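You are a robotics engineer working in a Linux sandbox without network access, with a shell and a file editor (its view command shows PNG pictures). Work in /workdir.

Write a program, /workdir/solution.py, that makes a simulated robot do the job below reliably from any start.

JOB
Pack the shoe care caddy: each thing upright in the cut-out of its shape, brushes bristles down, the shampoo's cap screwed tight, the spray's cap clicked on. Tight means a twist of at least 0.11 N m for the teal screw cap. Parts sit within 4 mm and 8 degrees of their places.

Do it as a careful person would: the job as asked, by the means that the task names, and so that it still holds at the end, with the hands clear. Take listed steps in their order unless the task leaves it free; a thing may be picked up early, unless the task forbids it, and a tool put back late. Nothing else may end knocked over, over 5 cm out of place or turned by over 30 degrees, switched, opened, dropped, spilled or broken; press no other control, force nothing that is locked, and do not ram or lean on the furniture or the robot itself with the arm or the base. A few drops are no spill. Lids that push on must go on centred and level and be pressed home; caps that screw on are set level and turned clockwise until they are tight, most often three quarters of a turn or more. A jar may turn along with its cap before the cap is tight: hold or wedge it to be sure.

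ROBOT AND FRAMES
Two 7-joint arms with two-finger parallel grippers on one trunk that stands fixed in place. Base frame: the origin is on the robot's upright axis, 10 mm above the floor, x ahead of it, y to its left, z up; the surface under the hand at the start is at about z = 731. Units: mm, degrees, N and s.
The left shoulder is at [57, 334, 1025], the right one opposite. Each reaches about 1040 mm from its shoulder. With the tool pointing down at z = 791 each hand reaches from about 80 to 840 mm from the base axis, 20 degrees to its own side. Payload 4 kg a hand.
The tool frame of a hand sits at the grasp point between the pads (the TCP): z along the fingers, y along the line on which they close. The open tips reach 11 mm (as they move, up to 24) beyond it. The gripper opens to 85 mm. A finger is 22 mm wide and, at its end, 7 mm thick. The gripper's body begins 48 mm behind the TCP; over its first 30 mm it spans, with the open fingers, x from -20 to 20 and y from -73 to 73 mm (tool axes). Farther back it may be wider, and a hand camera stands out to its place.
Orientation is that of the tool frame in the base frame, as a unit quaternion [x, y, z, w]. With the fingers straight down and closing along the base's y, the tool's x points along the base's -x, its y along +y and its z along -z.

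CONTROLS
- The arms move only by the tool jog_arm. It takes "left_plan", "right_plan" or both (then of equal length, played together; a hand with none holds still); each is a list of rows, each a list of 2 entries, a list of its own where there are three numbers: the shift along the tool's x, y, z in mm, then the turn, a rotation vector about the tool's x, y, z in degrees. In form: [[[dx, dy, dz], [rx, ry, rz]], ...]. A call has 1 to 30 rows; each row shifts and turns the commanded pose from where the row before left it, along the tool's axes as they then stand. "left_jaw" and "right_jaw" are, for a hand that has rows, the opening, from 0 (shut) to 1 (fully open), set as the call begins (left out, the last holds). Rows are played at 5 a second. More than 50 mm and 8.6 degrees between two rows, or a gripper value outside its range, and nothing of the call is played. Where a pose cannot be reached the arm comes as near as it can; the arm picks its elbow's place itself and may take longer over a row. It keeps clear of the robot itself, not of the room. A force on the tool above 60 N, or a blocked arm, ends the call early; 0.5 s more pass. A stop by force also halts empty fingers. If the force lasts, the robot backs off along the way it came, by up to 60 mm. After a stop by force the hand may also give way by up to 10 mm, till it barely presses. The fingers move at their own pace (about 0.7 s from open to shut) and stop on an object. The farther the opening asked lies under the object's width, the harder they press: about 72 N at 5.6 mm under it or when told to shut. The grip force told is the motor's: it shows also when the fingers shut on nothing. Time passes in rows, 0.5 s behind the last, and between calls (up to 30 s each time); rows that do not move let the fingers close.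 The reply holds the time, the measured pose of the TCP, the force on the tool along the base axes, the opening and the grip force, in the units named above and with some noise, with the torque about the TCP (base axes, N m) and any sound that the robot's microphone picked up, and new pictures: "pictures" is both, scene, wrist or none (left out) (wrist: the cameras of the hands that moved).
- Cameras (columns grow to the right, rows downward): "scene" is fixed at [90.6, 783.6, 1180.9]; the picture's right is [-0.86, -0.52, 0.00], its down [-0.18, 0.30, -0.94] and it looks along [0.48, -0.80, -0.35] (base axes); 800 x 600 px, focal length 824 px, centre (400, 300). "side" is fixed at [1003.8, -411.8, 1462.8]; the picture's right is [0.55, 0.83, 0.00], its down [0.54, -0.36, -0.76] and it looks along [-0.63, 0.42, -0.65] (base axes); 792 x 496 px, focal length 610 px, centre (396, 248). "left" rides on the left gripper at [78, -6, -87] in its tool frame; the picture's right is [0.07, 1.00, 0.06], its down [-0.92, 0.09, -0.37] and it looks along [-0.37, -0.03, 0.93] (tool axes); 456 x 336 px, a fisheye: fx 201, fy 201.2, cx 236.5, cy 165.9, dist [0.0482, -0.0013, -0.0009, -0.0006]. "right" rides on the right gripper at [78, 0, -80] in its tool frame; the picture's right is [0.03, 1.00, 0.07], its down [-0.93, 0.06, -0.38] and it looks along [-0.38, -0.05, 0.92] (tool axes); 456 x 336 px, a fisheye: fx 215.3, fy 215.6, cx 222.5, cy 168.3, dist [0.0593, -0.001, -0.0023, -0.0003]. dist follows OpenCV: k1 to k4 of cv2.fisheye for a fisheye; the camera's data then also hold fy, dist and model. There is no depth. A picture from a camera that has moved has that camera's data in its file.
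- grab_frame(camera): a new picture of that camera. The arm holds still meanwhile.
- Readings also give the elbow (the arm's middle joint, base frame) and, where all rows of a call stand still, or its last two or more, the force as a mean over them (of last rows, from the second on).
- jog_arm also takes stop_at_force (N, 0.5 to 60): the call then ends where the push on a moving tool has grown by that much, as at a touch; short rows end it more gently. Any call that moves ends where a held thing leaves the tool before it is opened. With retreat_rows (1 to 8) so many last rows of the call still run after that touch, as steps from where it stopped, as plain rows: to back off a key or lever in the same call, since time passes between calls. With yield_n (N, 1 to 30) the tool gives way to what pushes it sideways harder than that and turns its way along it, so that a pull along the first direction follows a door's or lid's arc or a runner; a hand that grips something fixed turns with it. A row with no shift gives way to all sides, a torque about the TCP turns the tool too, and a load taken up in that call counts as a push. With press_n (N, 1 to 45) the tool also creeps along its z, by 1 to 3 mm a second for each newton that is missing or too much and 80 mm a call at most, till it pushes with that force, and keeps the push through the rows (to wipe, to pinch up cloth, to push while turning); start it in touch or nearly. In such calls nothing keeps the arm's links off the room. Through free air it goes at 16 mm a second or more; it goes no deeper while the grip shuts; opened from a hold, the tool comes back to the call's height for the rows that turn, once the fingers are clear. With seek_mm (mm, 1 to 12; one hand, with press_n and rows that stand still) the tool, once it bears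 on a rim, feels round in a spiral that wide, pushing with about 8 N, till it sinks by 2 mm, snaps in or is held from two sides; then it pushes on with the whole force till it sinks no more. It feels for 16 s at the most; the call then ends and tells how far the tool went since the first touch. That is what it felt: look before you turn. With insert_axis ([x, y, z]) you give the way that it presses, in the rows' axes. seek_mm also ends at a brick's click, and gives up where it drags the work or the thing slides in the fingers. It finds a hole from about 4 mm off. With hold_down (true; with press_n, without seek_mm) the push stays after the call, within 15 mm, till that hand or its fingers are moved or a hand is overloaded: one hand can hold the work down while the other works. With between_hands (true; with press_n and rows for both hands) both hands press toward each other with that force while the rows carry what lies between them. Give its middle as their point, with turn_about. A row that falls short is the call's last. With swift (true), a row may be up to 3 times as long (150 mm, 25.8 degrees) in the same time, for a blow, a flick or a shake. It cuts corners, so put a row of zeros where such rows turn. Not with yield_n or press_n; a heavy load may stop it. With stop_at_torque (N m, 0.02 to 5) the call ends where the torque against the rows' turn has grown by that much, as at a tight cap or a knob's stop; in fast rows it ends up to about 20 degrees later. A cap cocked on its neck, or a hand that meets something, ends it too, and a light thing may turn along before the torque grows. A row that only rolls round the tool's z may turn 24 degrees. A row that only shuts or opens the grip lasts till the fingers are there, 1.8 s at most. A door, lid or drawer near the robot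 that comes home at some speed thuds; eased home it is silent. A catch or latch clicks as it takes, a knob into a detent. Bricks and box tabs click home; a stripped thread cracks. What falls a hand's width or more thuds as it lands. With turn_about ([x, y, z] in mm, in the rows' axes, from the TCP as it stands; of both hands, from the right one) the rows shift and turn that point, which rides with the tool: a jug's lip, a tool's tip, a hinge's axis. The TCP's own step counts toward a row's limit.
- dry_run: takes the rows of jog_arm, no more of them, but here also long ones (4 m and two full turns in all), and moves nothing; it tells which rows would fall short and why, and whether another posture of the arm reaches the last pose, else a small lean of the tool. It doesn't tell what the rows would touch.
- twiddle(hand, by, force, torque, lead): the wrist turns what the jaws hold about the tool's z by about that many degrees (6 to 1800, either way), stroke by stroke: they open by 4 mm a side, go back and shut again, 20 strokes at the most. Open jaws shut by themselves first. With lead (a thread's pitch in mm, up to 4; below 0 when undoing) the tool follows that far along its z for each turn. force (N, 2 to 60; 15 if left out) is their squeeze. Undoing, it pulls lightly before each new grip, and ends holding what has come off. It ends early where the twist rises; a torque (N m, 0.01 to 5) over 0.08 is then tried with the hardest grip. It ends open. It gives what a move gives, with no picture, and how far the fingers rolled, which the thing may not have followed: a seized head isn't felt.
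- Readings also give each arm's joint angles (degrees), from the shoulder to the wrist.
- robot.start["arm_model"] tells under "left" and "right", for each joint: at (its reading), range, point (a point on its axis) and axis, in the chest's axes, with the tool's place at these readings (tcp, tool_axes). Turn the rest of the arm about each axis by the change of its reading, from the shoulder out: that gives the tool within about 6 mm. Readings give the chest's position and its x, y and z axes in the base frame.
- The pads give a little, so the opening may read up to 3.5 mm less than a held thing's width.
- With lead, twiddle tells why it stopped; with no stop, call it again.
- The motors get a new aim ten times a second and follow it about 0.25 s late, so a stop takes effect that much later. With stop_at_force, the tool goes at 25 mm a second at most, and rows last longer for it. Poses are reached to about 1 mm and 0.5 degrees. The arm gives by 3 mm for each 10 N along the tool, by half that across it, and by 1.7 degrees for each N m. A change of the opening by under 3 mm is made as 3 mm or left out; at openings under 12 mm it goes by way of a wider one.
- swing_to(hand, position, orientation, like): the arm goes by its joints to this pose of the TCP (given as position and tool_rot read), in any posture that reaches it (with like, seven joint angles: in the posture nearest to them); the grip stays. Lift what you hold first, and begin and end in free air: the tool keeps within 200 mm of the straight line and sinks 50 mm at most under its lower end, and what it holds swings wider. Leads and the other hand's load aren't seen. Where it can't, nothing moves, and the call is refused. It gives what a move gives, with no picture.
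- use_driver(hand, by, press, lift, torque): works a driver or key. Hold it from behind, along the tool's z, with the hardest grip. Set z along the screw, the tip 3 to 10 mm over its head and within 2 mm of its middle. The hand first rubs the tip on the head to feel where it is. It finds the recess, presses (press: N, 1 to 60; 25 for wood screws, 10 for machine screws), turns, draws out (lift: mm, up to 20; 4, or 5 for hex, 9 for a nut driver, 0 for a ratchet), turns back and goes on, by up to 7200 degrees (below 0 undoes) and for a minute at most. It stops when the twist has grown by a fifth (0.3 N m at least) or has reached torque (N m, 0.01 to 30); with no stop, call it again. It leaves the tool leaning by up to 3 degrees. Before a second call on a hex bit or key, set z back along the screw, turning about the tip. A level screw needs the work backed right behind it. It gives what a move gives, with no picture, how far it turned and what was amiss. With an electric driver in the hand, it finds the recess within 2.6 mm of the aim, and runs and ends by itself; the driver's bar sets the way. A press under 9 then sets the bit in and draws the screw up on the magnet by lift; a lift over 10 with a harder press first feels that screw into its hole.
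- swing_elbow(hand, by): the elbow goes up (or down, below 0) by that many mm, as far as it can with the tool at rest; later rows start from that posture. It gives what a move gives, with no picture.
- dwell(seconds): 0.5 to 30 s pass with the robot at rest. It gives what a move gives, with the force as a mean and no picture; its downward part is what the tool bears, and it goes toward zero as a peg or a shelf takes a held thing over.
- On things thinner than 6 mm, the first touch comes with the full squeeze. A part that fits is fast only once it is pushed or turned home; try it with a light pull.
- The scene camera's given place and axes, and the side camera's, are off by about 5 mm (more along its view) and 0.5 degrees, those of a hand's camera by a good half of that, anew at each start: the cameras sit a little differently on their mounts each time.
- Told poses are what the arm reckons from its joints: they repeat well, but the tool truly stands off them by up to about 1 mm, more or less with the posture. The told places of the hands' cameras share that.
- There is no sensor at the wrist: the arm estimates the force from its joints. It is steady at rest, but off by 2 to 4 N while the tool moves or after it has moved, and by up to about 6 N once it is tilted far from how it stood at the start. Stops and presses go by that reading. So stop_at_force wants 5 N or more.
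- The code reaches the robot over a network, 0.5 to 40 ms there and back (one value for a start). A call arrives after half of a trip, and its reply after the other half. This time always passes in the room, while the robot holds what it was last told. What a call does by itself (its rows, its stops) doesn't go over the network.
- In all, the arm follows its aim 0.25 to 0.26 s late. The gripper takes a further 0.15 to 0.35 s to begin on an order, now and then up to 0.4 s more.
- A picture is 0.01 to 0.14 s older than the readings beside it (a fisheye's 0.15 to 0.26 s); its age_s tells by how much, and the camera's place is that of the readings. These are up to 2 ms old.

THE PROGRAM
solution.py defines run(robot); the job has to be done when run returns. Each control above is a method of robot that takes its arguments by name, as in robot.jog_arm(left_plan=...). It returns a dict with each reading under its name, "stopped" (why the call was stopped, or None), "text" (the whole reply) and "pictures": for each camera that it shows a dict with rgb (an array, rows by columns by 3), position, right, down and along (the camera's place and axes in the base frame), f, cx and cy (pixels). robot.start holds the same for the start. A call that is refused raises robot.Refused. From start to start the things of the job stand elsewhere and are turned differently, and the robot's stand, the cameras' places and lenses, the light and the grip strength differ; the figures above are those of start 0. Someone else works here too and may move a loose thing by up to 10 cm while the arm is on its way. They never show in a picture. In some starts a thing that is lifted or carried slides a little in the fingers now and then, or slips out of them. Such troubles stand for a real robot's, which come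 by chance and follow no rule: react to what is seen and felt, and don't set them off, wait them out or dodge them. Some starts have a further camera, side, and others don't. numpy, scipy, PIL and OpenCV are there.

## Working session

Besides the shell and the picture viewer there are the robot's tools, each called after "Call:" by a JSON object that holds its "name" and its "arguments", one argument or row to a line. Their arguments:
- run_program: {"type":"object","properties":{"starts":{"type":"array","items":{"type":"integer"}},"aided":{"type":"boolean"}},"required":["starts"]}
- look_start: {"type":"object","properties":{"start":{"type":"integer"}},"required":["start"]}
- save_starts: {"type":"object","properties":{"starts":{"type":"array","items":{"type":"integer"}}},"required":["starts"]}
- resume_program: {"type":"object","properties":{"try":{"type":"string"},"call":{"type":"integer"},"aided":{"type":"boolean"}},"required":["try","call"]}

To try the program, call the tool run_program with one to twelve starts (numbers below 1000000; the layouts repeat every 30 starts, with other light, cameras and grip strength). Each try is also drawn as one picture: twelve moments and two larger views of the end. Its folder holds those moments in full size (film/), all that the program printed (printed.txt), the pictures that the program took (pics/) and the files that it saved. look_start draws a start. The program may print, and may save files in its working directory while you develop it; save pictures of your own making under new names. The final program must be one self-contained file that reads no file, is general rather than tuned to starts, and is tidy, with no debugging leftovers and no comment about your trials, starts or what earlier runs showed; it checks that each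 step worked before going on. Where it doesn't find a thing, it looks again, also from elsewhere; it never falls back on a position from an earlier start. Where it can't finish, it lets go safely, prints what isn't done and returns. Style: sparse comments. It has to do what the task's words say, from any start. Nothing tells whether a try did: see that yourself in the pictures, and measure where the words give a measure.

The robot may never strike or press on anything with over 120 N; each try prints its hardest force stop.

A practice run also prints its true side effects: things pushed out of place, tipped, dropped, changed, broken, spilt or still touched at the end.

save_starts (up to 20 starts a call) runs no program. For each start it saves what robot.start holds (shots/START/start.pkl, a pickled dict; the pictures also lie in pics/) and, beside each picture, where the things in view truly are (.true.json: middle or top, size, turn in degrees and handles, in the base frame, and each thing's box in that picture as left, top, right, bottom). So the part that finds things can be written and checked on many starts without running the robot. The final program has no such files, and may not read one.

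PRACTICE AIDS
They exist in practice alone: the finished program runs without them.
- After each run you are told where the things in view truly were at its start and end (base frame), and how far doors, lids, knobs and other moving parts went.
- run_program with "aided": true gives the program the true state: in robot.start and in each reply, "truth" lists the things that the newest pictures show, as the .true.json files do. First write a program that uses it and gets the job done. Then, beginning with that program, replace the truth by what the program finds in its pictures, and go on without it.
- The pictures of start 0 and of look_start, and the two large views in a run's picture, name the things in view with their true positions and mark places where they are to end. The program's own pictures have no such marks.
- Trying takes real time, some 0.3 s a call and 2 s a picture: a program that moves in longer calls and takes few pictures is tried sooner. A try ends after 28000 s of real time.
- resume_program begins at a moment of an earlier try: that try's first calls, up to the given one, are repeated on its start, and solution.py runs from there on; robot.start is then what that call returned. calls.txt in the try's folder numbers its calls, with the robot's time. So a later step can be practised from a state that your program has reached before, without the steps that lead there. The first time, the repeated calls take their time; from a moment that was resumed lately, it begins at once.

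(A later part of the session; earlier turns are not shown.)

```bash
cd /workdir && cat dev/m6_task.py
```

```text
# ---------------------------------------------------------------- looking

VIEW_TURNS = np.array([turn(at_height(lean, 0)) @ rz(yaw) @ DOWN for yaw in range(0, 360, 30)
                       for lean in [(0, 0), *ellipse(15, 15, 8), *ellipse(30, 30, 8)]])
VIEW_SPOTS = unit([(x, y, 1) for x in (-0.5, 0, 0.5) for y in (-0.4, -0.2, 0)])
SEARCH_ORDER = ['lace packet', 'shampoo', 'whitener stick', 'sole brush', 'eraser', 'wax tin', 'oval brush',
                'screw cap', 'spray can', 'spray cap']


class Lookout:
    """Moves the cameras about, with the hands above the ceiling, and keeps the scene up to date."""

    def __init__(self, rig):
        self.rig, self.arms = rig, rig.arms
        self.ceiling = max(arm.pose.p[2] for arm in self.arms) - 100
        self.scene = None

    def rest_pose(self, arm):
        return Pose(np.array([430, np.sign(arm.shoulder[1]) * 520, self.ceiling + 130]), rz(180) @ DOWN)

    def park(self, arm):
        if norm(arm.aim.p[:2] - self.rest_pose(arm).p[:2]) > 20 or arm.aim.p[2] < self.ceiling + 60:
            arm.travel(self.rest_pose(arm), self.ceiling + 30)
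        if arm.twisted:
            arm.untwist(self.rest_pose(arm))

    def send(self, arm, pose, jaw):
        """Brings an empty hand to a pose from above, with the other arm out of the way."""
        self.park(self.rig.other(arm))
        if arm.twisted:
            self.park(arm)
        if arm.aim.p[2] < self.ceiling:
            arm.move(Pose(at_height(arm.aim.p, self.ceiling + 30), arm.aim.R))
        if arm.travel(pose, self.ceiling + 30, jaw)['stopped']:
            raise Setback('the hand met something on its way')

    def look_at(self, arm, target, distance, wish):
        """Takes a picture of the target from the free pose that best meets wish(eyes, turns)."""
        mount = arm.camera.mount
        R = np.repeat(VIEW_TURNS, len(VIEW_SPOTS), 0)
        spots = np.tile(VIEW_SPOTS, (len(VIEW_TURNS), 1))
        eyes = target - distance * np.einsum('nij,nj->ni', R, spots @ mount.R.T)
        p = eyes - R @ mount.p
        hand = placed(hand_outline(), p, R)
        lift = over(self.ceiling, hand[..., 2].min(1))
        p, eyes = p + lift[:, None] * UP, eyes + lift[:, None] * UP
        overhang = self.scene.off_board(hand).max(1) - over(self.scene.off_board(target), -20)
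        cost = (arm.strain(p, R) + arm.crossing(p) + wish(eyes, R) + lift / 25 + over(overhang, 20) ** 2 / 1500
                + turn_between(R, arm.aim.R) / 150 + angle_between(spots, [0, -0.2, 1]) / 60)
        self.send(arm, Pose(p[cost.argmin()], R[cost.argmin()]), OPEN)
        return arm.look()

    def look_around(self, target, bearings, slant, distance=200, name=None):
        arm = min(self.arms, key=lambda arm: norm(arm.shoulder - target) + 0.2 * norm(arm.aim.p - target))
        others, views = self.scene.around(name)[1:] if name else [], []
        for bearing in bearings:
            way = rz(bearing) @ turn(slant * LEFT) @ UP
            views.append(self.look_at(arm, target, distance, lambda eyes, _: (
                angle_between(eyes - target, way) / 8 + sum(3 * other.hides(target, eyes) for other in others))))
        return views

    def sweep(self, arm):
        """Pictures of the arm's half of the board."""
        side, views = np.sign(arm.shoulder[1] * self.scene.board.R[1, 0]), []
        for along_board, across_board in ((0.45, -0.75), (0.95, -0.7), (0.95, 0.7), (0.3, 0.75)):
            spot = self.scene.board(at_height(self.scene.board_half * (side * along_board, across_board), 0))
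            views.append(self.look_at(arm, spot, 330, lambda eyes, _: angle_between(eyes - spot, UP) / 12))
        return views

    def find_caddy(self, views):
        arm, sightings = self.arms[1], []
        for x, y, rise in ((520, -230, 0), (520, 60, 0), (520, -90, 70), (400, -350, 70), (400, 200, 70)):
            self.send(arm, Pose(np.array([x, y, self.ceiling + 120 + rise]), turn(-10 * LEFT) @ rz(180) @ DOWN), OPEN)
            views.append(arm.look())
            score, place, yaw, scale = sight_caddy(views[-1], self.ceiling - 190, 1.04 ** np.arange(-8, 9))
            eye, ray = views[-1].pose.p, place - views[-1].pose.p
            for other_eye, other_ray, other_yaw in sightings:
                shares, miss, *_ = np.linalg.lstsq(np.c_[ray, -other_ray], other_eye - eye, rcond=None)
                if score > 0.5 and miss.sum() < 20 ** 2 and abs(wrap(yaw - other_yaw, 180)) < 7:
                    caddy = Caddy(Pose(eye + shares[0] * ray, rz(yaw)), scale * shares[0])
                    if caddy.calibrate(views, (8, 6, 4, 3, 2)) > 0.6 and 0.8 < caddy.scale < 1.2:
                        return caddy
            sightings.append((eye, ray, yaw))
        raise Setback('the caddy was not found')

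    def survey(self):
        """Finds the caddy, calibrates the cameras on it, and finds all that stands around it."""
        views = []
        for arm in self.arms:
            arm.camera = Camera(arm.camera.mount)
        caddy = self.find_caddy(views)
        self.scene, self.ceiling = Scene(caddy, views), caddy.foot + 155 * caddy.scale
        for arm in self.arms[::-1]:
            ahead = rz(heading(caddy.pose.p - arm.shoulder))
            for yaw, lean in ((0, (0, -15)), (90, (-25, -15)), (270, (25, -15)), (180, (0, 0))):
                wanted = turn(ahead @ at_height(lean, 0)) @ rz(np.sign(arm.shoulder[1]) * yaw) @ DOWN
                views.append(self.look_at(arm, caddy.pose.p, 250, lambda _, R: turn_between(R, wanted) / 15))
            views += self.sweep(arm)
        caddy.calibrate(views, (8, 6, 4, 3, 2))
        if caddy.find_cutouts(views) < 0.6 or caddy.calibrate(views, (3, 2, 2, 1.5)) < 0.9:
            raise Setback('the pictures of the caddy disagree')
        caddy.balance(views)
        self.scene = Scene(caddy, views)
        for name in SEARCH_ORDER:
            if thing := self.scene.search(name, views):
                self.scene.things[name] = thing
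        for name in SEARCH_ORDER:
            if name not in self.scene.things or self.scene.belief(self.scene.things[name]) < 0.55:
                with suppress(Setback):
                    views += self.locate(name)[1]
        for thing in self.scene.things.values():
            if self.scene.off_board(thing.centre) > 0:
                views += self.look_around(thing.centre, (0, 120, 240), 18)
        self.scene.find_clutter(views)

    def recover_caddy(self, view):
        """Looks for the caddy all over a picture."""
        caddy = self.scene.caddy
        score, place, yaw, _ = sight_caddy(view, caddy.pose.p[2], [caddy.scale])
        yaw = heading(caddy.pose.R[:, 0]) + wrap(yaw - heading(caddy.pose.R[:, 0]), 180)
        return score > 0.25 and self.scene.follow_caddy([view], Pose(place, rz(yaw)))

    def check_caddy(self):
        for bearing in (180, 90, 270):
            view, = self.look_around(self.scene.caddy.pose.p, [bearing], 12, 300)
            if self.scene.follow_caddy([view]) or self.recover_caddy(view):
                return view
        raise Setback('the caddy was not found')

    def examine(self, lead):
        """The thing as close pictures around a lead show it."""
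        scene = self.scene
        views = self.look_around(lead.centre, (60, 180, 300), 30, name=lead.name)
        if scene.off_caddy(lead.centre) < 0 and not scene.follow_caddy(views):
            self.check_caddy()
        thing = scene.settle(lead, views)
        if scene.belief(thing) < 0.6:
            found = [thing, scene.search(lead.name, views)]
            thing = max(filter(None, found), key=lambda other: scene.belief(other) + 0.04 * (other is thing))
        if thing.pose.tilt > 45 and scene.belief(thing) > 0.3 and norm(thing.centre - lead.centre) < 40:
            views += self.look_around(thing.centre, heading(thing.pose.R[:, 2]) + np.arange(4) * 90, 42, name=lead.name)
            thing = scene.settle(thing, views)
        return scene.right_way(thing, views), views

    def locate(self, name):
        """Where the thing is now, and the pictures that show it; looks all over if it has gone."""
        scene, doubtful = self.scene, {}
        lead = scene.things.get(name)
        for _ in range(4):
            if lead is None:
                views = [*self.sweep(self.arms[0]), self.check_caddy(), *self.sweep(self.arms[1])]
                if (lead := scene.search(name, views, doubtful)) is None:
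                    continue
            thing, views = self.examine(lead)
            if norm(thing.centre - lead.centre) > 40 and scene.belief(thing) > 0.3:
                lead = thing
                continue
            doubtful[thing], lead = views, None
            if scene.belief(thing) > 0.45:
                break
        thing = max(doubtful, key=scene.belief, default=None)
        if thing is None or scene.belief(thing) < 0.33:
            raise Setback(f'the {name} was not found')
        scene.things[name] = thing
        return thing, doubtful[thing]

    def track(self, arm, thing, views):
        """Sharpens the thing's pose with a picture from where the hand is."""
        view, others = arm.look(), self.scene.around(thing.name)
        seen = thing.at(thing.pose).fit([view], (4, 3, 2), others, (50, 50, 0.5, 0.5, 0.5, 50))
        if norm(seen.corners - thing.corners).mean() > 4 or seen.rate([view], others) < 0.3:
            raise Setback(f'the {thing.name} is no longer where it was')
        tipping = 0.01 if self.scene.rest(thing)[1] < 1 else 3
        views.append(view)
        thing.fit(views, (2, 1.5), others, (50, 50, 1, tipping, tipping, 50))


# ---------------------------------------------------------------- packing

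@dataclass
class Hold:
    """A thing in the hand: its pose in the tool frame, and the pose that it seems to have to the camera."""
    thing: Thing
    width: float
    pose: Pose
    seems: Pose


class Job:
    def __init__(self, robot):
        self.rig = Rig(robot)
        self.arms, self.lookout = self.rig.arms, Lookout(self.rig)
        self.done, self.fastened, self.troubles = set(), set(), {}

    @property
    def scene(self):
        return self.lookout.scene

    def reach_for(self, thing, move, views):
        """Brings the open fingers down around the thing, looking at it on the way."""
        arm, grasp, thing.pose = move.arm, move.grasp, move.start
        lowest = (thing.pose @ grasp.pose)(gripping_hand(grasp.width))[:, 2].min()
        clear = UP * (thing.corners[:, 2].max() - lowest + 6)
        self.lookout.send(arm, thing.pose @ grasp.pose + clear + 40 * UP, grasp.width + JAW_ROOM)
        self.lookout.track(arm, thing, views)
        arm.move(thing.pose @ grasp.pose + clear, rest=1)
        self.lookout.track(arm, thing, views)
        if arm.move(thing.pose @ grasp.pose, step=5, rest=1, stop_at_force=7)['stopped']:
            if arm.pose.p[2] - (thing.pose @ grasp.pose).p[2] > 3:
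                raise Setback(f'the fingers met something on their way to the {thing.name}')
            arm.move(arm.aim + 2 * UP)
        else:
            self.lookout.track(arm, thing, views)
            arm.move(thing.pose @ grasp.pose, stop_at_force=7)

    def grip(self, arm, thing, width):
        arm.set_jaw(width - thing.kind.squeeze)
        if not arm.grips(width):
            raise Setback(f'the fingers did not close on the {thing.name}')

    def pick(self, thing, move, views):
        arm, grasp = move.arm, move.grasp
        self.reach_for(thing, move, views)
        self.grip(arm, thing, grasp.width)
        # The pads centre and square the thing; along them it stays where it was.
        miss = arm.pose.inverse @ thing.pose @ grasp.pose
        pose = Pose(miss.p * [1, 0, 1], turn(turn_of(miss.R) * LEFT)) @ grasp.pose.inverse
        arm.hold, thing.held = Hold(thing, grasp.width, pose, pose), True
        arm.hold.seems = self.see_hold(arm, arm.look(), [pose])[0]
        self.fastened.discard(thing.name)

    def see_hold(self, arm, view, guesses):
        """The held thing's pose in the tool frame as a picture shows it, and its score."""
        found = [arm.hold.thing.at(view.tool @ guess) for guess in guesses]
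        for thing in found:
            thing.fit([view], (5, 4, 3, 2, 1.5), (), (6, 0.5, 6, 0.5, 8, 0.5), view.tool.R).rate([view])
        best = max(found, key=lambda thing: thing.score + 0.04 * (thing is found[0]))
        return view.tool.inverse @ best.pose, best.score

    def check_hold(self, arm, view):
        """Follows the thing if it has slid in the fingers."""
        hold, pads = arm.hold, UP * (tip_reach(arm.hold.width) - 8)
        guesses = [hold.seems.turned(angle * LEFT, pads) + np.array([x, 0, z])
                   for x, z, angle in product((0, -6, 6), (0, 8), (0, -12, 12))]
        seems, score = self.see_hold(arm, view, guesses)
        if score > 0.3 and norm(seems(hold.thing.shape.corners) - hold.seems(hold.thing.shape.corners)).mean() > 1.2:
            hold.pose, hold.seems = seems @ hold.seems.inverse @ hold.pose, seems
        hold.thing.pose = view.tool @ hold.pose

    def still_held(self, arm):
        hold = arm.hold
        hold.thing.pose = arm.pose @ hold.pose
        if not arm.grips(hold.width):
            arm.hold, hold.thing.held = None, False
            hold.thing.pose += UP * (self.scene.ground(hold.thing.centre) - hold.thing.corners[:, 2].min())
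            raise Setback(f'the {hold.thing.name} slipped out of the fingers')

    def carry(self, arm, end):
        """Brings the held thing to just above a pose, no higher than what is on the way asks for."""
        hold, relief = arm.hold, Relief(self.scene, [arm.hold.thing.name])
        goal = end @ hold.pose.inverse + UP * (relief.depths(hold.thing.at(end).points)[0] + 12)
        bulk = np.concatenate([gripping_hand(hold.width), hold.thing.at(hold.pose).points])
        way = line(arm.aim, goal, arm.spin_to(goal), step=15)
        margin = 0 if len(way) < 3 else -1
        height = max(pose.p[2] + relief.depths(arm.within_reach(pose)(bulk))[margin] for pose in [arm.aim, *way]) + 12
        stopped = arm.travel(goal, height)['stopped']
        self.still_held(arm)
        if stopped:
            raise Setback(f'the {hold.thing.name} met something on its way')

    def lower(self, arm, end):
        """Lowers the held thing till it bears on something; gives how far above the pose that is."""
        goal = end @ arm.hold.pose.inverse
        for _ in range(2):
            arm.move(Pose(at_height(goal.p, arm.aim.p[2]), goal.R))
        arm.move(goal + -8 * UP, step=2.5, stop_at_force=6)
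        self.still_held(arm)
        return arm.pose.p[2] - goal.p[2]

    def insert(self, arm, end):
        rise = CAP_TRAVEL.get(arm.hold.thing.name, 1) + 3
        if self.lower(arm, end) > rise:
            arm.play([], rest=3, press_n=10, seek_mm=4, insert_axis=(-arm.aim.R[2]).tolist())
            self.still_held(arm)
        return arm.hold.thing.pose.p[2] - end.p[2] <= rise

    def planner_for(self, arm):
        return Planner(self.scene, [arm], arm.hold.thing.name, [Grasp(arm.hold.pose.inverse, arm.hold.width, 0)])

    def deliver(self, arm):
        """Puts the held thing into its cut-out or onto its neck."""
        thing = arm.hold.thing
        for _ in range(5):
            if (end := self.planner_for(arm).add_goal().best_end()) is None:
                break
            self.carry(arm, end)
            view = arm.look()
            self.check_hold(arm, view)
            if not self.scene.follow_caddy([view]):
                arm.move(arm.aim + UP * (self.lookout.ceiling - thing.corners[:, 2].min()), rest=1)
                self.still_held(arm)
                if not self.lookout.recover_caddy(arm.look()):
                    break
                continue
            end = min(variants(thing.name, self.scene.goal(thing.name)), key=lambda pose: turn_between(pose.R, end.R))
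            if norm((thing.at(end).corners - thing.corners)[:, :2]).max() < 4:
                if self.insert(arm, end):
                    return
                arm.move(arm.aim + 15 * UP)
        raise Setback(f'the {thing.name} did not go into its place')

    def set_down(self, arm, end):
        for _ in range(3):
            self.carry(arm, end)
            before = arm.hold.pose
            self.check_hold(arm, arm.look())
            if arm.hold.pose is before:
                break
        self.lower(arm, end)

    def release(self, arm):
        if arm.hold:
            arm.hold.thing.held = False
        arm.hold = None
        if arm.aim.p[2] < self.lookout.ceiling + 20:
            arm.set_jaw(arm.opening + JAW_ROOM * (arm.read('grasp_force') > 2))
            arm.move(Pose(at_height(arm.aim.p, self.lookout.ceiling + 30), arm.aim.R), step=25)

    def shift(self, thing, move, views):
        self.pick(thing, move, views)
        if norm(move.end.p - self.scene.goal(thing.name).p) < 1:
            self.deliver(move.arm)
        else:
            self.set_down(move.arm, move.end)
        self.release(move.arm)

    def make_room(self, thing):
        """Moves the loose neighbour that is most in the way to a free place."""
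        places = np.array([thing.centre, self.scene.goal(thing.name).p])
        loose = [other for other in self.scene.around(thing.name)[1:] if other.name not in self.done]
        gaps = [norm((other.corners[:, None] - places)[..., :2]).min() - other.shape.height / 3 for other in loose]
        if min(gaps, default=np.inf) > 60:
            raise Setback(f'there is no way to take the {thing.name} to its place')
        other, views = self.lookout.locate(loose[np.argmin(gaps)].name)
        move = Planner(self.scene, self.arms, other.name).add_stands(other.pose).choose(other.pose)
        if np.isinf(move.cost):
            raise Setback(f'the {other.name} is in the way')
        self.shift(other, move, views)

    def screw_tight(self, cap, views):
        """Turns the cap clockwise, stroke by stroke, till it holds a twist well above what is asked."""
        upright = [grasp for grasp in grasps_of(cap.name, cap.scale) if grasp.cost < 1]
        move, angle = Planner(self.scene, self.arms, cap.name, upright).stroke(Pose(cap.pose.p, np.eye(3)), range(2, 13))
        if np.isinf(move.cost):
            raise Setback('there is no room to turn the screw cap')
        arm = move.arm
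        self.reach_for(cap, move, views)
        start, axis = arm.aim, cap.centre
        for _ in range(int(1100 / angle) + 3):
            self.grip(arm, cap, move.grasp.width)
            poses = [start.turned(-step * UP, axis) for step in np.arange(3, angle + 1, 3)]
            stopped = arm.play(poses, press_n=6, insert_axis=(-start.R[2]).tolist(), stop_at_torque=0.25)['stopped']
            loaded = self.rig.call('dwell', seconds=0.5)[f'{arm.side}_torque'][2]
            arm.set_jaw(move.grasp.width + JAW_ROOM)
            twist = loaded - self.rig.call('dwell', seconds=0.5)[f'{arm.side}_torque'][2]
            print('twist', twist, stopped)
            if stopped and twist > 0.15:
                return
            start = Pose(at_height(start.p, arm.pose.p[2]), start.R)
            back = -wrap(lean_and_yaw(arm.aim.R)[1] - lean_and_yaw(start.R)[1] + 90) + 90
            arm.play([start.turned(-step * UP, axis) for step in np.linspace(back, 0, int(abs(back) / 8) + 2)[1:]])
        raise Setback('the screw cap did not get tight')

    def press_home(self, cap):
        """Presses on the middle of the cap with the shut finger tips till it clicks."""
        tips = []
        for lean in (0, 15, -15, 30, -30):
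            R = turn(lean * LEFT) @ DOWN
            tips.append(Grasp(Pose(UP * cap.shape.height - R @ [-11 * np.sign(R[2, 0]), 0, tip_reach(0)], R), 0.0, 0))
        move, _ = Planner(self.scene, self.arms, cap.name, tips).stroke(Pose(cap.pose.p, np.eye(3)), [0])
        if np.isinf(move.cost):
            raise Setback('the spray cap is out of reach')
        arm, goal = move.arm, move.start @ move.grasp.pose
        self.lookout.send(arm, goal + 15 * UP, 4)
        self.lookout.track(arm, cap, [])
        arm.move(goal + -6 * UP, step=2.5, stop_at_force=6)
        for force in (15, 28, 42):
            if not self.rig.heard('snap'):
                arm.play([], rest=6, press_n=force, insert_axis=(-arm.aim.R[2]).tolist())
        arm.move(goal + 40 * UP, step=15)
        if not self.rig.heard('snap'):
            raise Setback('the spray cap did not click')

    def advance(self, name):
        """Looks at a thing and takes the next step with it."""
        thing, views = self.lookout.locate(name)
        if name in HOSTS and name not in self.fastened and self.scene.in_place(thing, CAP_TRAVEL[name]):
            if name == 'screw cap':
                self.screw_tight(thing, views)
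            elif not self.rig.heard('snap'):
                self.press_home(thing)
            self.fastened.add(name)
        elif self.scene.in_place(thing):
            self.done.add(name)
        else:
            move = Planner(self.scene, self.arms, name).add_goal().choose(thing.pose)
            if np.isfinite(move.cost):
                self.shift(thing, move, views)
            else:
                self.make_room(thing)

    def let_go(self):
        """Sets down what a hand still holds and lifts the hands clear."""
        for arm in self.arms:
            with suppress(Setback, self.rig.robot.Refused):
                if arm.hold:
                    thing = arm.hold.thing
                    below = thing.pose + UP * (self.scene.ground(thing.centre) - thing.corners[:, 2].min())
                    self.set_down(arm, self.planner_for(arm).add_stands(thing.pose).best_end() or below)
            self.release(arm)

    def attempt(self, subject, step, *arguments):
        try:
            step(*arguments)
        except (Setback, self.rig.robot.Refused) as trouble:
            self.troubles[subject] = str(trouble)
            self.let_go()
            return False
        return True

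    def review(self):
        """Takes off the done list whatever the pictures no longer show in its place."""
        self.lookout.check_caddy()
        views = self.lookout.look_around(self.scene.caddy.pose.p, (45, 135, 225, 315), 28, 270)
        for name in list(self.done):
            thing = self.scene.settle(self.scene.things[name], views, (3, 2))
            if thing.score < 0.35 or not self.scene.in_place(thing):
                self.done.discard(name)

    def pack(self):
        if not any(self.attempt('caddy', self.lookout.survey) for _ in range(3)):
            return
        for last_round in (False, False, True):
            for name, _ in product(KINDS, range(7)):
                if name not in self.done and (name not in HOSTS or HOSTS[name] in self.done):
                    self.attempt(name, self.advance, name)
            if last_round or self.attempt('caddy', self.review) and len(self.done) == len(KINDS):
                return

    def finish(self):
        self.let_go()
        for arm in self.arms:
            self.lookout.park(arm)
        for name in KINDS:
            if name not in self.done:
                print(f'Not done: {name} ({self.troubles.get(name) or self.troubles.get("caddy", "not in its place")}).')
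        if len(self.done) == len(KINDS):
            print('The caddy is packed and both caps are on.')


def run(robot):
    job = Job(robot)
    try:
        job.pack()
    finally:
        job.finish()
```

```bash
cd /workdir && cat dev/m5_plan.py
```

```text
# ---------------------------------------------------------------- planning

JAW_ROOM = 14.0
MOST_LEAN = 58.0
EXTRA_STEP = 4.0
ROUND_STEP = 15
# Sideways margin, upward margin, and the cost of coming that near.
MARGINS = np.array([(2, 1.5, np.inf), (4, 2.3, 3), (10, 2.8, 1), (20, 3.2, 0.3)])


class Relief:
    """How high the room is at each place, leaving out some things, for each of the margins."""

    def __init__(self, scene, without=()):
        self.scene = scene
        heights = np.full((600, 900), scene.board.p[2] - BOARD_THICKNESS * scene.scale, np.float32)
        clutter = heights.copy()
        np.maximum.at(clutter, self.cells(scene.clutter), scene.clutter[:, 2] + 5)
        solids = [scene.board(at_height(rectangle(*scene.board_half), 0)),
                  scene.caddy.pose(at_height(CADDY_RIM, RIM_TOP - FOAM_TOP) * scene.scale),
                  scene.caddy.pose(at_height(CADDY_FOAM, 0) * scene.scale)]
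        parts = [thing.pose(solid) for name, thing in scene.things.items() if name not in without
                 for solid in thing.shape.solids]
        for solid in solids + sorted(parts, key=lambda part: part[:, 2].max()):
            outline = cv2.convexHull(np.stack(self.cells(solid)[::-1], -1))
            cv2.fillConvexPoly(heights, outline, solid[:, 2].max())
        heights = np.maximum(heights, cv2.dilate(clutter, np.ones((5, 5))))
        self.tops = np.stack([cv2.dilate(heights, cv2.getStructuringElement(cv2.MORPH_ELLIPSE, (int(wide) + 1,) * 2))
                              + np.float32(high) for wide, high, _ in MARGINS], -1)

    @staticmethod
    def cells(points):
        return (np.clip(points[..., 0] / 2 + 0.5, 0, 599).astype(np.int32),
                np.clip(points[..., 1] / 2 + 450.5, 0, 899).astype(np.int32))

    def depths(self, points):
        """How far the deepest of the points lies under the relief, for each of the margins."""
        return (self.tops[self.cells(points)] - points[..., 2:]).max(-2)

    def cost(self, points):
        """Cost of these points' nearness to what is known, and of their reach out over what is not."""
        beyond = self.scene.off_board(points) * (points[..., 2] < self.scene.board.p[2] + 300)
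        return np.where(self.depths(points) > 0, MARGINS[:, 2], 0).sum(-1) + over(beyond.max(-1), 50) / 40

    def free_spots(self, count):
        points = Plan(self.scene.board, np.ceil(self.scene.board_half / 4).astype(int) + 4, 8.0).points
        free = (self.scene.off_board(points) < 0) & (self.depths(points[..., None, :])[..., 0] < 5)
        room, spots = ndimage.distance_transform_edt(free, 8.0), []
        while len(spots) < count and room.max() > 35:
            spots.append(points.reshape(-1, 3)[room.argmax()])
            room[norm(points - spots[-1]) < 70] = 0
        return spots


@dataclass
class Grasp:
    """The tool's pose in the thing's frame."""
    pose: Pose
    width: float
    cost: float


@lru_cache(maxsize=None)
def gripping_hand(width):
    """The hand as it comes down around a thing, with its finger tips also where they are once shut."""
    tips = [box_points(*box, 8) for box in finger_boxes(width)[:2]]
    return np.concatenate([hand_points(min(width + JAW_ROOM, OPEN)), *tips])


@lru_cache(maxsize=None)
def grasps_of(name, scale):
    shape, grasps = shape_of(name, scale), []
    for across, x, z, cost in KINDS[name].grips:
        point = np.array([x, 0, z]) * scale
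        width = shape.holds(point + np.arange(-45, 45, 0.1)[:, None] * across, 0).sum() * 0.1
        square = turn(swing(LEFT, across) if across[1] > -1 else 180 * UP) @ DOWN
        pad = np.array(list(product(np.arange(-9, 10), [width / 2], tip_reach(width) - np.arange(2, 30))))
        for lean, bite in product(range(-180, 180, 15), (8, 4, 0, -4)):
            R = turn(lean * across) @ square
            pose = Pose(point - R[:, 2] * (tip_reach(width) - bite), R)
            touching = pad[shape.holds(pose(pad), 0.3) & shape.holds(pose(pad * [1, -1, 1]), 0.3)]
            contact = norm(np.ptp(touching, axis=0)) if len(touching) else 0
            if contact > 6 and width < OPEN - 4 and pose.inverse(shape.corners)[:, 2].min() > -35:
                grasps.append(Grasp(pose, width, cost + (8 - bite) / 8 + over(12, contact) / 3))
    return grasps


def placed(points, p, R):
    return p[:, None] + points @ R.transpose(0, 2, 1)


def variants(name, pose):
    """The poses in which a thing looks the same; a round one starts with its y axis level."""
    symmetry = KINDS[name].symmetry
    first = heading(pose.R[2]) if not symmetry and 1 < pose.tilt < 179 else 0
    return [Pose(pose.p, pose.R @ rz(first + angle)) for angle in range(0, 360, symmetry or ROUND_STEP)]


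@dataclass
class Move:
    """Who takes a thing how, and the variants of its pose that the grasp fits before and after."""
    cost: float
    arm: Arm
    grasp: Grasp
    start: Pose
    end: Pose


class Planner:
    """Finds the cheapest way of one thing to a goal, with stops on the board where they are needed."""

    def __init__(self, scene, arms, name, grasps=None):
        self.scene, self.arms, self.name = scene, arms, name
        self.grasps, self.relief = grasps or grasps_of(name, scene.scale), Relief(scene, [name])
        self.own = np.array([grasp.cost for grasp in self.grasps])
        self.onward, self.next = np.full((len(arms), len(self.grasps)), np.inf), {}

    def costs(self, pose, relief=None, easy_lean=30):
        """For each arm, grasp and variant of the thing's pose, the cost of having the hand there."""
        frames = np.array([variant.R for variant in variants(self.name, pose)])
        p = pose.p + np.array([frames @ grasp.pose.p for grasp in self.grasps])
        R = np.array([frames @ grasp.pose.R for grasp in self.grasps])
        lean, slant = angle_between(R[..., 2], -UP), np.abs(angle_between(R[..., 1], UP) - 90)
        costs = np.array([arm.strain(p, R) + arm.strain(p + 30 * UP, R) + arm.crossing(p)
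                          + turn_between(R, arm.aim.R) / 900 for arm in self.arms])
        costs += np.where((lean < MOST_LEAN) & (slant < 31), (lean / easy_lean) ** 1.5 + (slant / 12) ** 2, np.inf)
        widths = np.array([grasp.width for grasp in self.grasps])
        for width in set(widths):
            chosen = np.isfinite(costs).any(0) & (widths == width)[:, None]
            if chosen.any():
                costs[:, chosen] += (relief or self.relief).cost(placed(gripping_hand(width), p[chosen], R[chosen]))
        return costs

    def goal_costs(self, pose):
        return self.costs(pose, Relief(self.scene, [self.name, HOSTS.get(self.name)]), easy_lean=11)

    def offer(self, pose, costs, further):
        """Makes this pose the next place for the holds that reach a goal cheapest by way of it."""
        total, poses = costs.min(2) + self.own + further, variants(self.name, pose)
        for hold in zip(*np.nonzero(total < self.onward)):
            self.onward[hold], self.next[hold] = total[hold], poses[costs[hold].argmin()]

    def stands(self, lying):
        """Poses in which the thing can be put down on free parts of the board."""
        kind, sides = KINDS[self.name], resting_sides(self.name)
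        turns = [rz(yaw) for yaw in range(0, kind.symmetry or 1, 30)]
        if lying:
            turns += [rz(yaw) @ turn(swing(sides[2 + i], -UP)) for i in kind.flanks for yaw in range(0, 360, 45)]
        for spot, R in product(self.relief.free_spots(12), turns):
            thing = Thing(self.name, self.scene.scale, Pose(spot, R))
            thing.pose += at_height(spot - thing.centre, spot[2] - thing.corners[:, 2].min())
            if self.scene.off_board(thing.corners).max() < -20 and self.relief.depths(thing.points + 5 * UP).max() < 0:
                yield thing.pose

    def add_goal(self):
        goal = self.scene.goal(self.name)
        self.offer(goal, self.goal_costs(goal), 0)
        return self

    def add_stands(self, start):
        """Makes any free place a goal, except where the thing is."""
        for pose in self.stands(start.tilt > 45):
            if norm(pose.p - start.p) > 40:
                self.offer(pose, self.costs(pose), norm(pose.p - start.p) / 200 + pose.tilt / 20)
        return self

    def add_stops(self, start):
        stops = [(pose, self.costs(pose)) for pose in self.stands(start.tilt > 45)]
        for _, (pose, costs) in product(range(3), stops):
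            detour = (norm(pose.p - start.p) + norm(pose.p - self.scene.caddy.pose.p)) / 400
            self.offer(pose, costs, (costs.min(2) + self.onward).min() + EXTRA_STEP + detour)

    def best_end(self):
        return self.next.get(np.unravel_index(self.onward.argmin(), self.onward.shape))

    def choose(self, start):
        costs = self.costs(start)
        if (costs.min(2) + self.onward).min() > self.onward.min() + EXTRA_STEP:
            self.add_stops(start)
        costs += self.onward[..., None]
        arm, grasp, variant = np.unravel_index(costs.argmin(), costs.shape)
        return Move(costs.min(), self.arms[arm], self.grasps[grasp], variants(self.name, start)[variant],
                    self.next.get((arm, grasp)))

    def stroke(self, pose, steps):
        """The cheapest hold on a round thing in its place, and how far it can be turned clockwise with it."""
        costs = self.goal_costs(pose) + self.own[:, None]
        worst = np.maximum.accumulate([np.roll(costs, step, 2) for step in range(max(steps) + 1)])
        costs = np.array([worst[step] + 30 / (step + 1) for step in steps])
        step, arm, grasp, variant = np.unravel_index(costs.argmin(), costs.shape)
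        start = variants(self.name, pose)[variant]
        return Move(costs.min(), self.arms[arm], self.grasps[grasp], start, start), steps[step] * ROUND_STEP
```

```bash
cd /workdir && cat dev/m4_things.py
```

```text
# ---------------------------------------------------------------- things

@lru_cache(maxsize=None)
def shape_of(name, scale):
    return Shape(KINDS[name].parts, scale)


@lru_cache(maxsize=None)
def resting_sides(name):
    """Directions in the thing's own frame that can point down while it rests; the first is its foot."""
    kind = KINDS[name]
    sides = rim_points(kind.outline, 1000)[1] if len(kind.outline) <= 6 else ellipse(1, 1, 4 if kind.symmetry else 360)
    return np.array([-UP, UP, *at_height(sides, 0)])


class Thing:
    def __init__(self, name, scale, pose):
        self.name, self.scale, self.pose = name, scale, pose
        self.kind, self.shape = KINDS[name], shape_of(name, scale)
        self.score, self.held = 0.0, False

    def at(self, pose):
        return Thing(self.name, self.scale, pose)

    @property
    def centre(self):
        return self.pose(self.shape.centre)

    @property
    def corners(self):
        return self.pose(self.shape.corners)

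    @property
    def points(self):
        return self.pose(np.concatenate([self.shape.corners, self.shape.skin]))

    @property
    def flipped(self):
        return self.at(self.pose.turned(180 * self.pose.R[:, 1], self.centre))

    def hides(self, eye, points):
        hidden = norm(np.cross(unit(points - eye), self.centre - eye)) < self.shape.radius
        if hidden.any():
            hidden[hidden] = self.shape.first_hit(self.pose.inverse(eye), self.pose.inverse(points[hidden])) < 1
        return hidden

    def colour_match(self, views, others, shifts=np.zeros((1, 3))):
        """For each shift of the pose, the share of the visible surface that has the right colour."""
        matched = total = 0
        for view in views:
            points, colours, weights = self.shape.surface(self.pose.inverse(view.pose.p))
            points = self.pose(points)
            weights = weights * view.sees(points, others)
            matched += likeness(sample(view.tone, view.project(points + shifts[:, None])), colours) @ weights
            total += weights.sum()
        return matched / max(total, 5)

    def unevenness(self, views, others):
        """Above 0 if the patches that should show a pattern do, below 0 if they are plain."""
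        total = 0.0
        for view, (patch, normal) in product(views, self.kind.uneven):
            points = self.pose(patch)
            way = view.pose.p - points.mean(0)
            facing = dot(self.pose.R @ normal, unit(way))
            if facing > 0.3 and view.sees(points, others).all():
                shade, trend = np.log(sample(view.rgb, view.project(points))[:, 1] + 0.05), np.c_[patch, np.ones(len(patch))]
                spread = np.std(shade - trend @ np.linalg.lstsq(trend, shade, rcond=None)[0])
                total += (min(spread, 0.2) - 0.06) * (facing * 200 / norm(way)) ** 2
        return total

    def slide(self, views, others):
        """Shifts the pose along its longest level axis to where the colours match best."""
        spans = at_height((self.pose.R * np.ptp(self.shape.corners, axis=0)).T, 0)
        shifts = np.linspace(-0.3, 0.3, 13)[:, None] * spans[norm(spans).argmax()]
        matches = self.colour_match(views, others, shifts)
        self.pose += shifts[matches.argmax()]
        return matches.max()

    def trace(self, view, reach, others):
        """Looks across the expected edges, within `reach` mm, for steps with the right colours."""
        points, across, inner, outer, weights = self.shape.contour(self.pose.inverse(view.pose.p))
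        points, across = self.pose(points), across @ self.pose.R.T
        reach = max(round(2 * reach * view.picture['f'] / norm(self.centre - view.pose.p)) / 2, 1.5)
        pixels, offsets, span = view.profiles(points, across, reach)
        tone, light = sample(view.tone, pixels), sample(view.light, pixels)
        inside, outside = likeness(tone, inner[:, None]), likeness(tone, outer[:, None])
        outside[outer == GROUND] = 1 - 0.7 * inside[outer == GROUND]
        strength = norm(slope(light))
        contrast = (strength / (light.mean(2) + 0.004) ** 0.55 / view.camera.grey.mean()) ** 2
        merit = contrast / (contrast + 0.005) * (0.15 + 0.85 * np.roll(inside, 3, 1) * np.roll(outside, -4, 1))
        offset, merit = best_peak(strength, merit * (1 - 0.3 * (offsets / reach) ** 2), offsets)
        return points, across, offset * span, merit, weights * view.sees(points, others) / 3, span

    def rate(self, views, others=()):
        """How well the pictures bear the pose out, from 0 to 1."""
        _, _, misses, merit, weights, span = map(np.concatenate, zip(*[self.trace(v, 2.0, others) for v in views]))
        edges = (merit * np.exp(-misses ** 2 / (span ** 2 + 1))) @ weights / max(weights.sum(), 5)
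        self.score = float(np.sqrt(edges * self.colour_match(views, others)[0]))
        return self.score

    def fit(self, views, reaches, others=(), slack=(50, 50, 50, 50, 50, 50), axes=np.eye(3)):
        """Moves the pose onto the edges; slack is how far it may well be off along and about the axes."""
        prior = np.kron(np.eye(2), axes.T) / np.array(slack)[:, None]
        first_centre, first_turn = self.centre, self.pose.R
        for reach in reaches:
            found = map(np.concatenate, zip(*[self.trace(view, reach, others) for view in views]))
            points, across, misses, merit, weights, span = found
            strayed = np.r_[self.centre - first_centre, turn_of(self.pose.R @ first_turn.T)]
            damping = np.diag([3 / reach] * 3 + [1.5 / reach] * 3)
            no_spin = np.r_[0, 0, 0, self.pose.R[:, 2]] * (self.kind.symmetry == 0)
            step = robust_step(rigid_rows(points, across, self.centre), misses, merit * weights / 4,
                               np.maximum(0.3 * span + 0.15, reach / 4), np.vstack([prior, damping, no_spin]),
                               np.r_[-prior @ strayed, np.zeros(7)])
            self.pose = self.pose.turned(step[3:], self.centre) + step[:3]
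        return self


class Scene:
    """What is known of the work place."""

    def __init__(self, caddy, views):
        self.caddy, self.things, self.clutter = caddy, {}, np.zeros((0, 3))
        self.find_board(views)

    @property
    def scale(self):
        return self.caddy.scale

    def find_board(self, views):
        frame = Pose(at_height(self.caddy.pose.p, self.caddy.foot), np.eye(3))
        plan = Plan(frame, (192, 256), 5.0)
        edges = plan.mean_edges(views, 0.03)
        yaw = plan.match(edges, [BOARD], range(0, 180, 2), self.scale * np.linspace(0.92, 1.08, 7))[2]
        sizes = self.scale * np.array(list(product(np.linspace(0.9, 1.1, 11), repeat=2)))
        fits = [plan.match(edges, [BOARD * size], yaw + np.arange(-2, 3)) for size in sizes]
        best = np.argmax([fit[0] for fit in fits])
        self.board = Pose(frame(at_height(fits[best][1], 0)), rz(fits[best][2]))
        self.board_half = BOARD[0] * sizes[best]

    def off_board(self, points):
        return (np.abs(self.board.inverse(points)[..., :2]) - self.board_half).max(-1)

    def off_caddy(self, points):
        return (np.abs(self.caddy.pose.inverse(points)[..., :2]) - CADDY_RIM[0] * self.scale).max(-1)

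    def ground(self, points):
        level = self.board.p[2] - BOARD_THICKNESS * self.scale * (self.off_board(points) > 0)
        return np.where(self.off_caddy(points) < 0, self.caddy.pose.p[2], level)

    def around(self, name):
        return [self.caddy, *(other for other in self.things.values() if other.name != name)]

    def goal(self, name):
        if name not in HOSTS:
            return self.caddy.seat(name)
        return Pose(self.things[HOSTS[name]].pose(UP * CAP_SEATS[name] * self.scale), self.caddy.pose.R)

    def in_place(self, thing, rise=0.0):
        """Whether the thing sits at its goal, or up to `rise` above it."""
        miss, symmetry = self.goal(thing.name).inverse @ thing.pose, thing.kind.symmetry
        askew = abs(wrap(heading(miss.R[:, 0]), symmetry)) if symmetry > 60 else 0
        return norm(miss(thing.shape.centre)[:2]) < 3.5 and -4 < miss.p[2] < 3.5 + rise and miss.tilt < 7 and askew < 7

    def follow_caddy(self, views, guess=None):
        """Fits the caddy's pose anew, and moves what it carries along; false if it isn't there."""
        before, things = self.caddy.pose, list(self.things.values())
        riders = {thing: before.inverse @ thing.pose for thing in things
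                  if self.off_caddy(thing.centre) < 0 and not thing.held}

        def put(pose):
            self.caddy.pose = pose
            for thing, seat in riders.items():
                thing.pose = pose @ seat

        put(guess or before)
        reaches = (8, 5, 3, 2, 1.5) if guess else (3, 2, 1.5)
        found = self.caddy.refit(views, reaches, things, {thing.name for thing in riders}) > 0.7
        put(self.caddy.pose if found else before)
        return found

    def find_clutter(self, views):
        """Points beside the board that look colourful in nearly every picture."""
        points = Plan(self.board, np.ceil((self.board_half + 230) / 4).astype(int), 8.0).points
        points = (points[self.off_board(points) > 12][:, None] + UP * np.arange(0, 320, 10.0)[:, None]).reshape(-1, 3)
        colourful, plain = np.zeros((2, len(points)))
        for view in views:
            mask = (norm(view.tone[..., :2]) > 0.075).astype(np.float32)
            for thing in self.things.values():
                outline = cv2.convexHull(view.project(thing.corners).round().astype(np.int32))
                cv2.polylines(cv2.fillConvexPoly(mask, outline, 0), [outline], True, 0, 5)
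            pixels = view.project(points)
            seen, shown = sample(view.open_view, pixels), sample(mask, pixels)
            colourful, plain = colourful + seen * shown, plain + seen * (1 - shown)
            points, colourful, plain = (values[plain < 2.5] for values in (points, colourful, plain))
        points = points[colourful > 3.5 + 4 * plain]
        _, column, filled = np.unique(points[:, :2], axis=0, return_inverse=True, return_counts=True)
        self.clutter = points[filled[column] * 35 > points[:, 2] - self.board.p[2]]

    def best_views(self, point, views, count, others=()):
        """Near pictures that show the point from different sides."""
        probes = point + 25 * np.concatenate([np.eye(3), -np.eye(3)[:2]])
        worth = np.array([view.sees(probes, others).mean() ** 3 / norm(view.pose.p - point) for view in views])
        ways, chosen = np.array([view.pose.p - point for view in views]), []
        while len(chosen) < count and worth.max() > 1e-4:
            best = worth.argmax()
            chosen.append(views[best])
            worth *= np.clip(angle_between(ways, ways[best]) / 40, 0.25, 1)
            worth[best] = 0
        return chosen

    def spots(self, name, views, count):
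        """Places where the thing's colours show in all the pictures at once."""
        plan = Plan(self.board, np.ceil((self.board_half + 130) / 3).astype(int), 6.0)
        heights = np.arange(9, max(KINDS[name].mark[1], 20) + 12, 9) * self.scale
        points = at_height(plan.points, self.ground(plan.points))[:, :, None] + UP * heights[:, None]
        total, weight = np.zeros((2, *points.shape[:3]))
        for view in views:
            pixels = view.project(points)
            trust = sample(view.open_view, pixels) * (300 / norm(points - view.pose.p)) ** 2
            mask = np.max([likeness(view.tone, COLOUR_INDEX[colour]) for colour in KINDS[name].mark[0]], axis=0)
            total, weight = total + trust * sample(mask, pixels), weight + trust
        votes = (total / (weight + 0.3)) ** 2
        votes = ndimage.gaussian_filter(votes, (1.5, 1.5, 0.7)) - 0.7 * ndimage.gaussian_filter(votes, (7, 7, 0.7))
        best, found = votes.max(2) * (1 - ramp(self.off_board(plan.points), 0, 250)), []
        while len(found) < count and best.max() > 0.03:
            cell = np.unravel_index(best.argmax(), best.shape)
            found.append(points[cell][votes[cell].argmax()])
            best[norm(plan.points - plan.points[cell]) < 45] = 0
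        return found

    def rest(self, thing):
        """The thing laid flat on the side that is nearest to being down."""
        sides = resting_sides(thing.name) @ thing.pose.R.T
        tip = swing(sides[sides[:, 2].argmin()], -UP)
        return thing.at(thing.pose.turned(tip, thing.centre)), norm(tip)

    def settle(self, thing, views, reaches=(6, 6, 4, 3, 2)):
        """The pose after a free fit, or level on the ground where the pictures allow that as well."""
        others = self.around(thing.name)
        free = thing.at(thing.pose).fit(views, reaches, others)
        level, tip = self.rest(free)
        free.rate(views, others)
        if tip > 14:
            return free
        drop = self.ground(level.centre) - level.corners[:, 2].min()
        level.pose += UP * drop * (abs(drop) < 5)
        level.fit(views, (3, 2), others, (50, 50, 0.3, 0.01, 0.01, 50)).rate(views, others)
        return level if level.score > free.score - 0.05 else free

    def guesses(self, name, spot):
        kind, sides = KINDS[name], resting_sides(name)
        distinct = 2 + max((len(sides) - 2) * kind.symmetry // 360, 1)
        for side in sides[:distinct]:
            group = []
            for yaw in range(0, (kind.symmetry or 1) if side[2] else 360, 20):
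                R = rz(yaw) @ (turn([180, 0, 0]) if side[2] > 0 else turn(swing(side, -UP)))
                thing = Thing(name, self.scale, Pose(spot - R[:, 2] * kind.mark[1] * self.scale, R))
                thing.pose += UP * (self.ground(thing.centre) - thing.corners[:, 2].min())
                group.append(thing)
            yield group

    def identify(self, name, spot, views):
        """The pose near a spot that best explains the pictures."""
        others = self.around(name)
        views, found = self.best_views(spot, views, 5, others), []
        for group in self.guesses(name, spot) if views else ():
            matches = np.array([thing.slide(views[:3], others) for thing in group])
            tried = [group[i] for i in np.argsort(-matches)[:4] if matches[i] > 0.2]
            for thing in tried:
                thing.fit(views[:3], (12, 9, 6, 4), others, (50, 50, 8, 8, 8, 50)).rate(views[:3], others)
            if tried:
                found.append(self.settle(max(tried, key=lambda thing: thing.score), views))
                if found[0].score > 0.68 and found[0].pose.tilt < 1:
                    break
        return max(found, key=self.belief, default=None)

    def belief(self, thing):
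        """The score, less what speaks against the pose."""
        lift = thing.corners[:, 2].min() - self.ground(thing.corners).min()
        sink = 18 if self.off_caddy(thing.centre) < 0 else 7
        afloat = 0 if thing.name in HOSTS and lift > 60 else over(lift, 17) + over(-lift, sink)
        clash = max((other.shape.holds(other.pose.inverse(thing.pose(thing.shape.skin)), 1).mean()
                     for other in self.around(thing.name)[1:]), default=0)
        return (thing.score - 0.04 * (thing.pose.tilt > 45) - 0.03 * (thing.pose.tilt > 135) - clash
                - over(self.off_board(thing.centre), 40) / 800 - afloat / 60)

    def search(self, name, views, rejected=()):
        found = []
        for spot in self.spots(name, views, 8):
            thing = self.identify(name, spot, views)
            if thing and all(norm(thing.centre - other.centre) > 20 for other in rejected):
                found.append(thing)
                if self.belief(thing) > 0.68:
                    break
        return max(found, key=self.belief, default=None)

    def right_way(self, thing, views):
        """Settles which end is the top, where the outline leaves that open."""
        flipped, others = thing.flipped, self.around(thing.name)
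        if thing.kind.uneven or thing.name == 'eraser':
            gain = flipped.unevenness(views, others) - thing.unevenness(views, others)
            if gain > 0.03 * thing.pose.R[2, 2]:
                thing.pose = flipped.pose
        return thing
```

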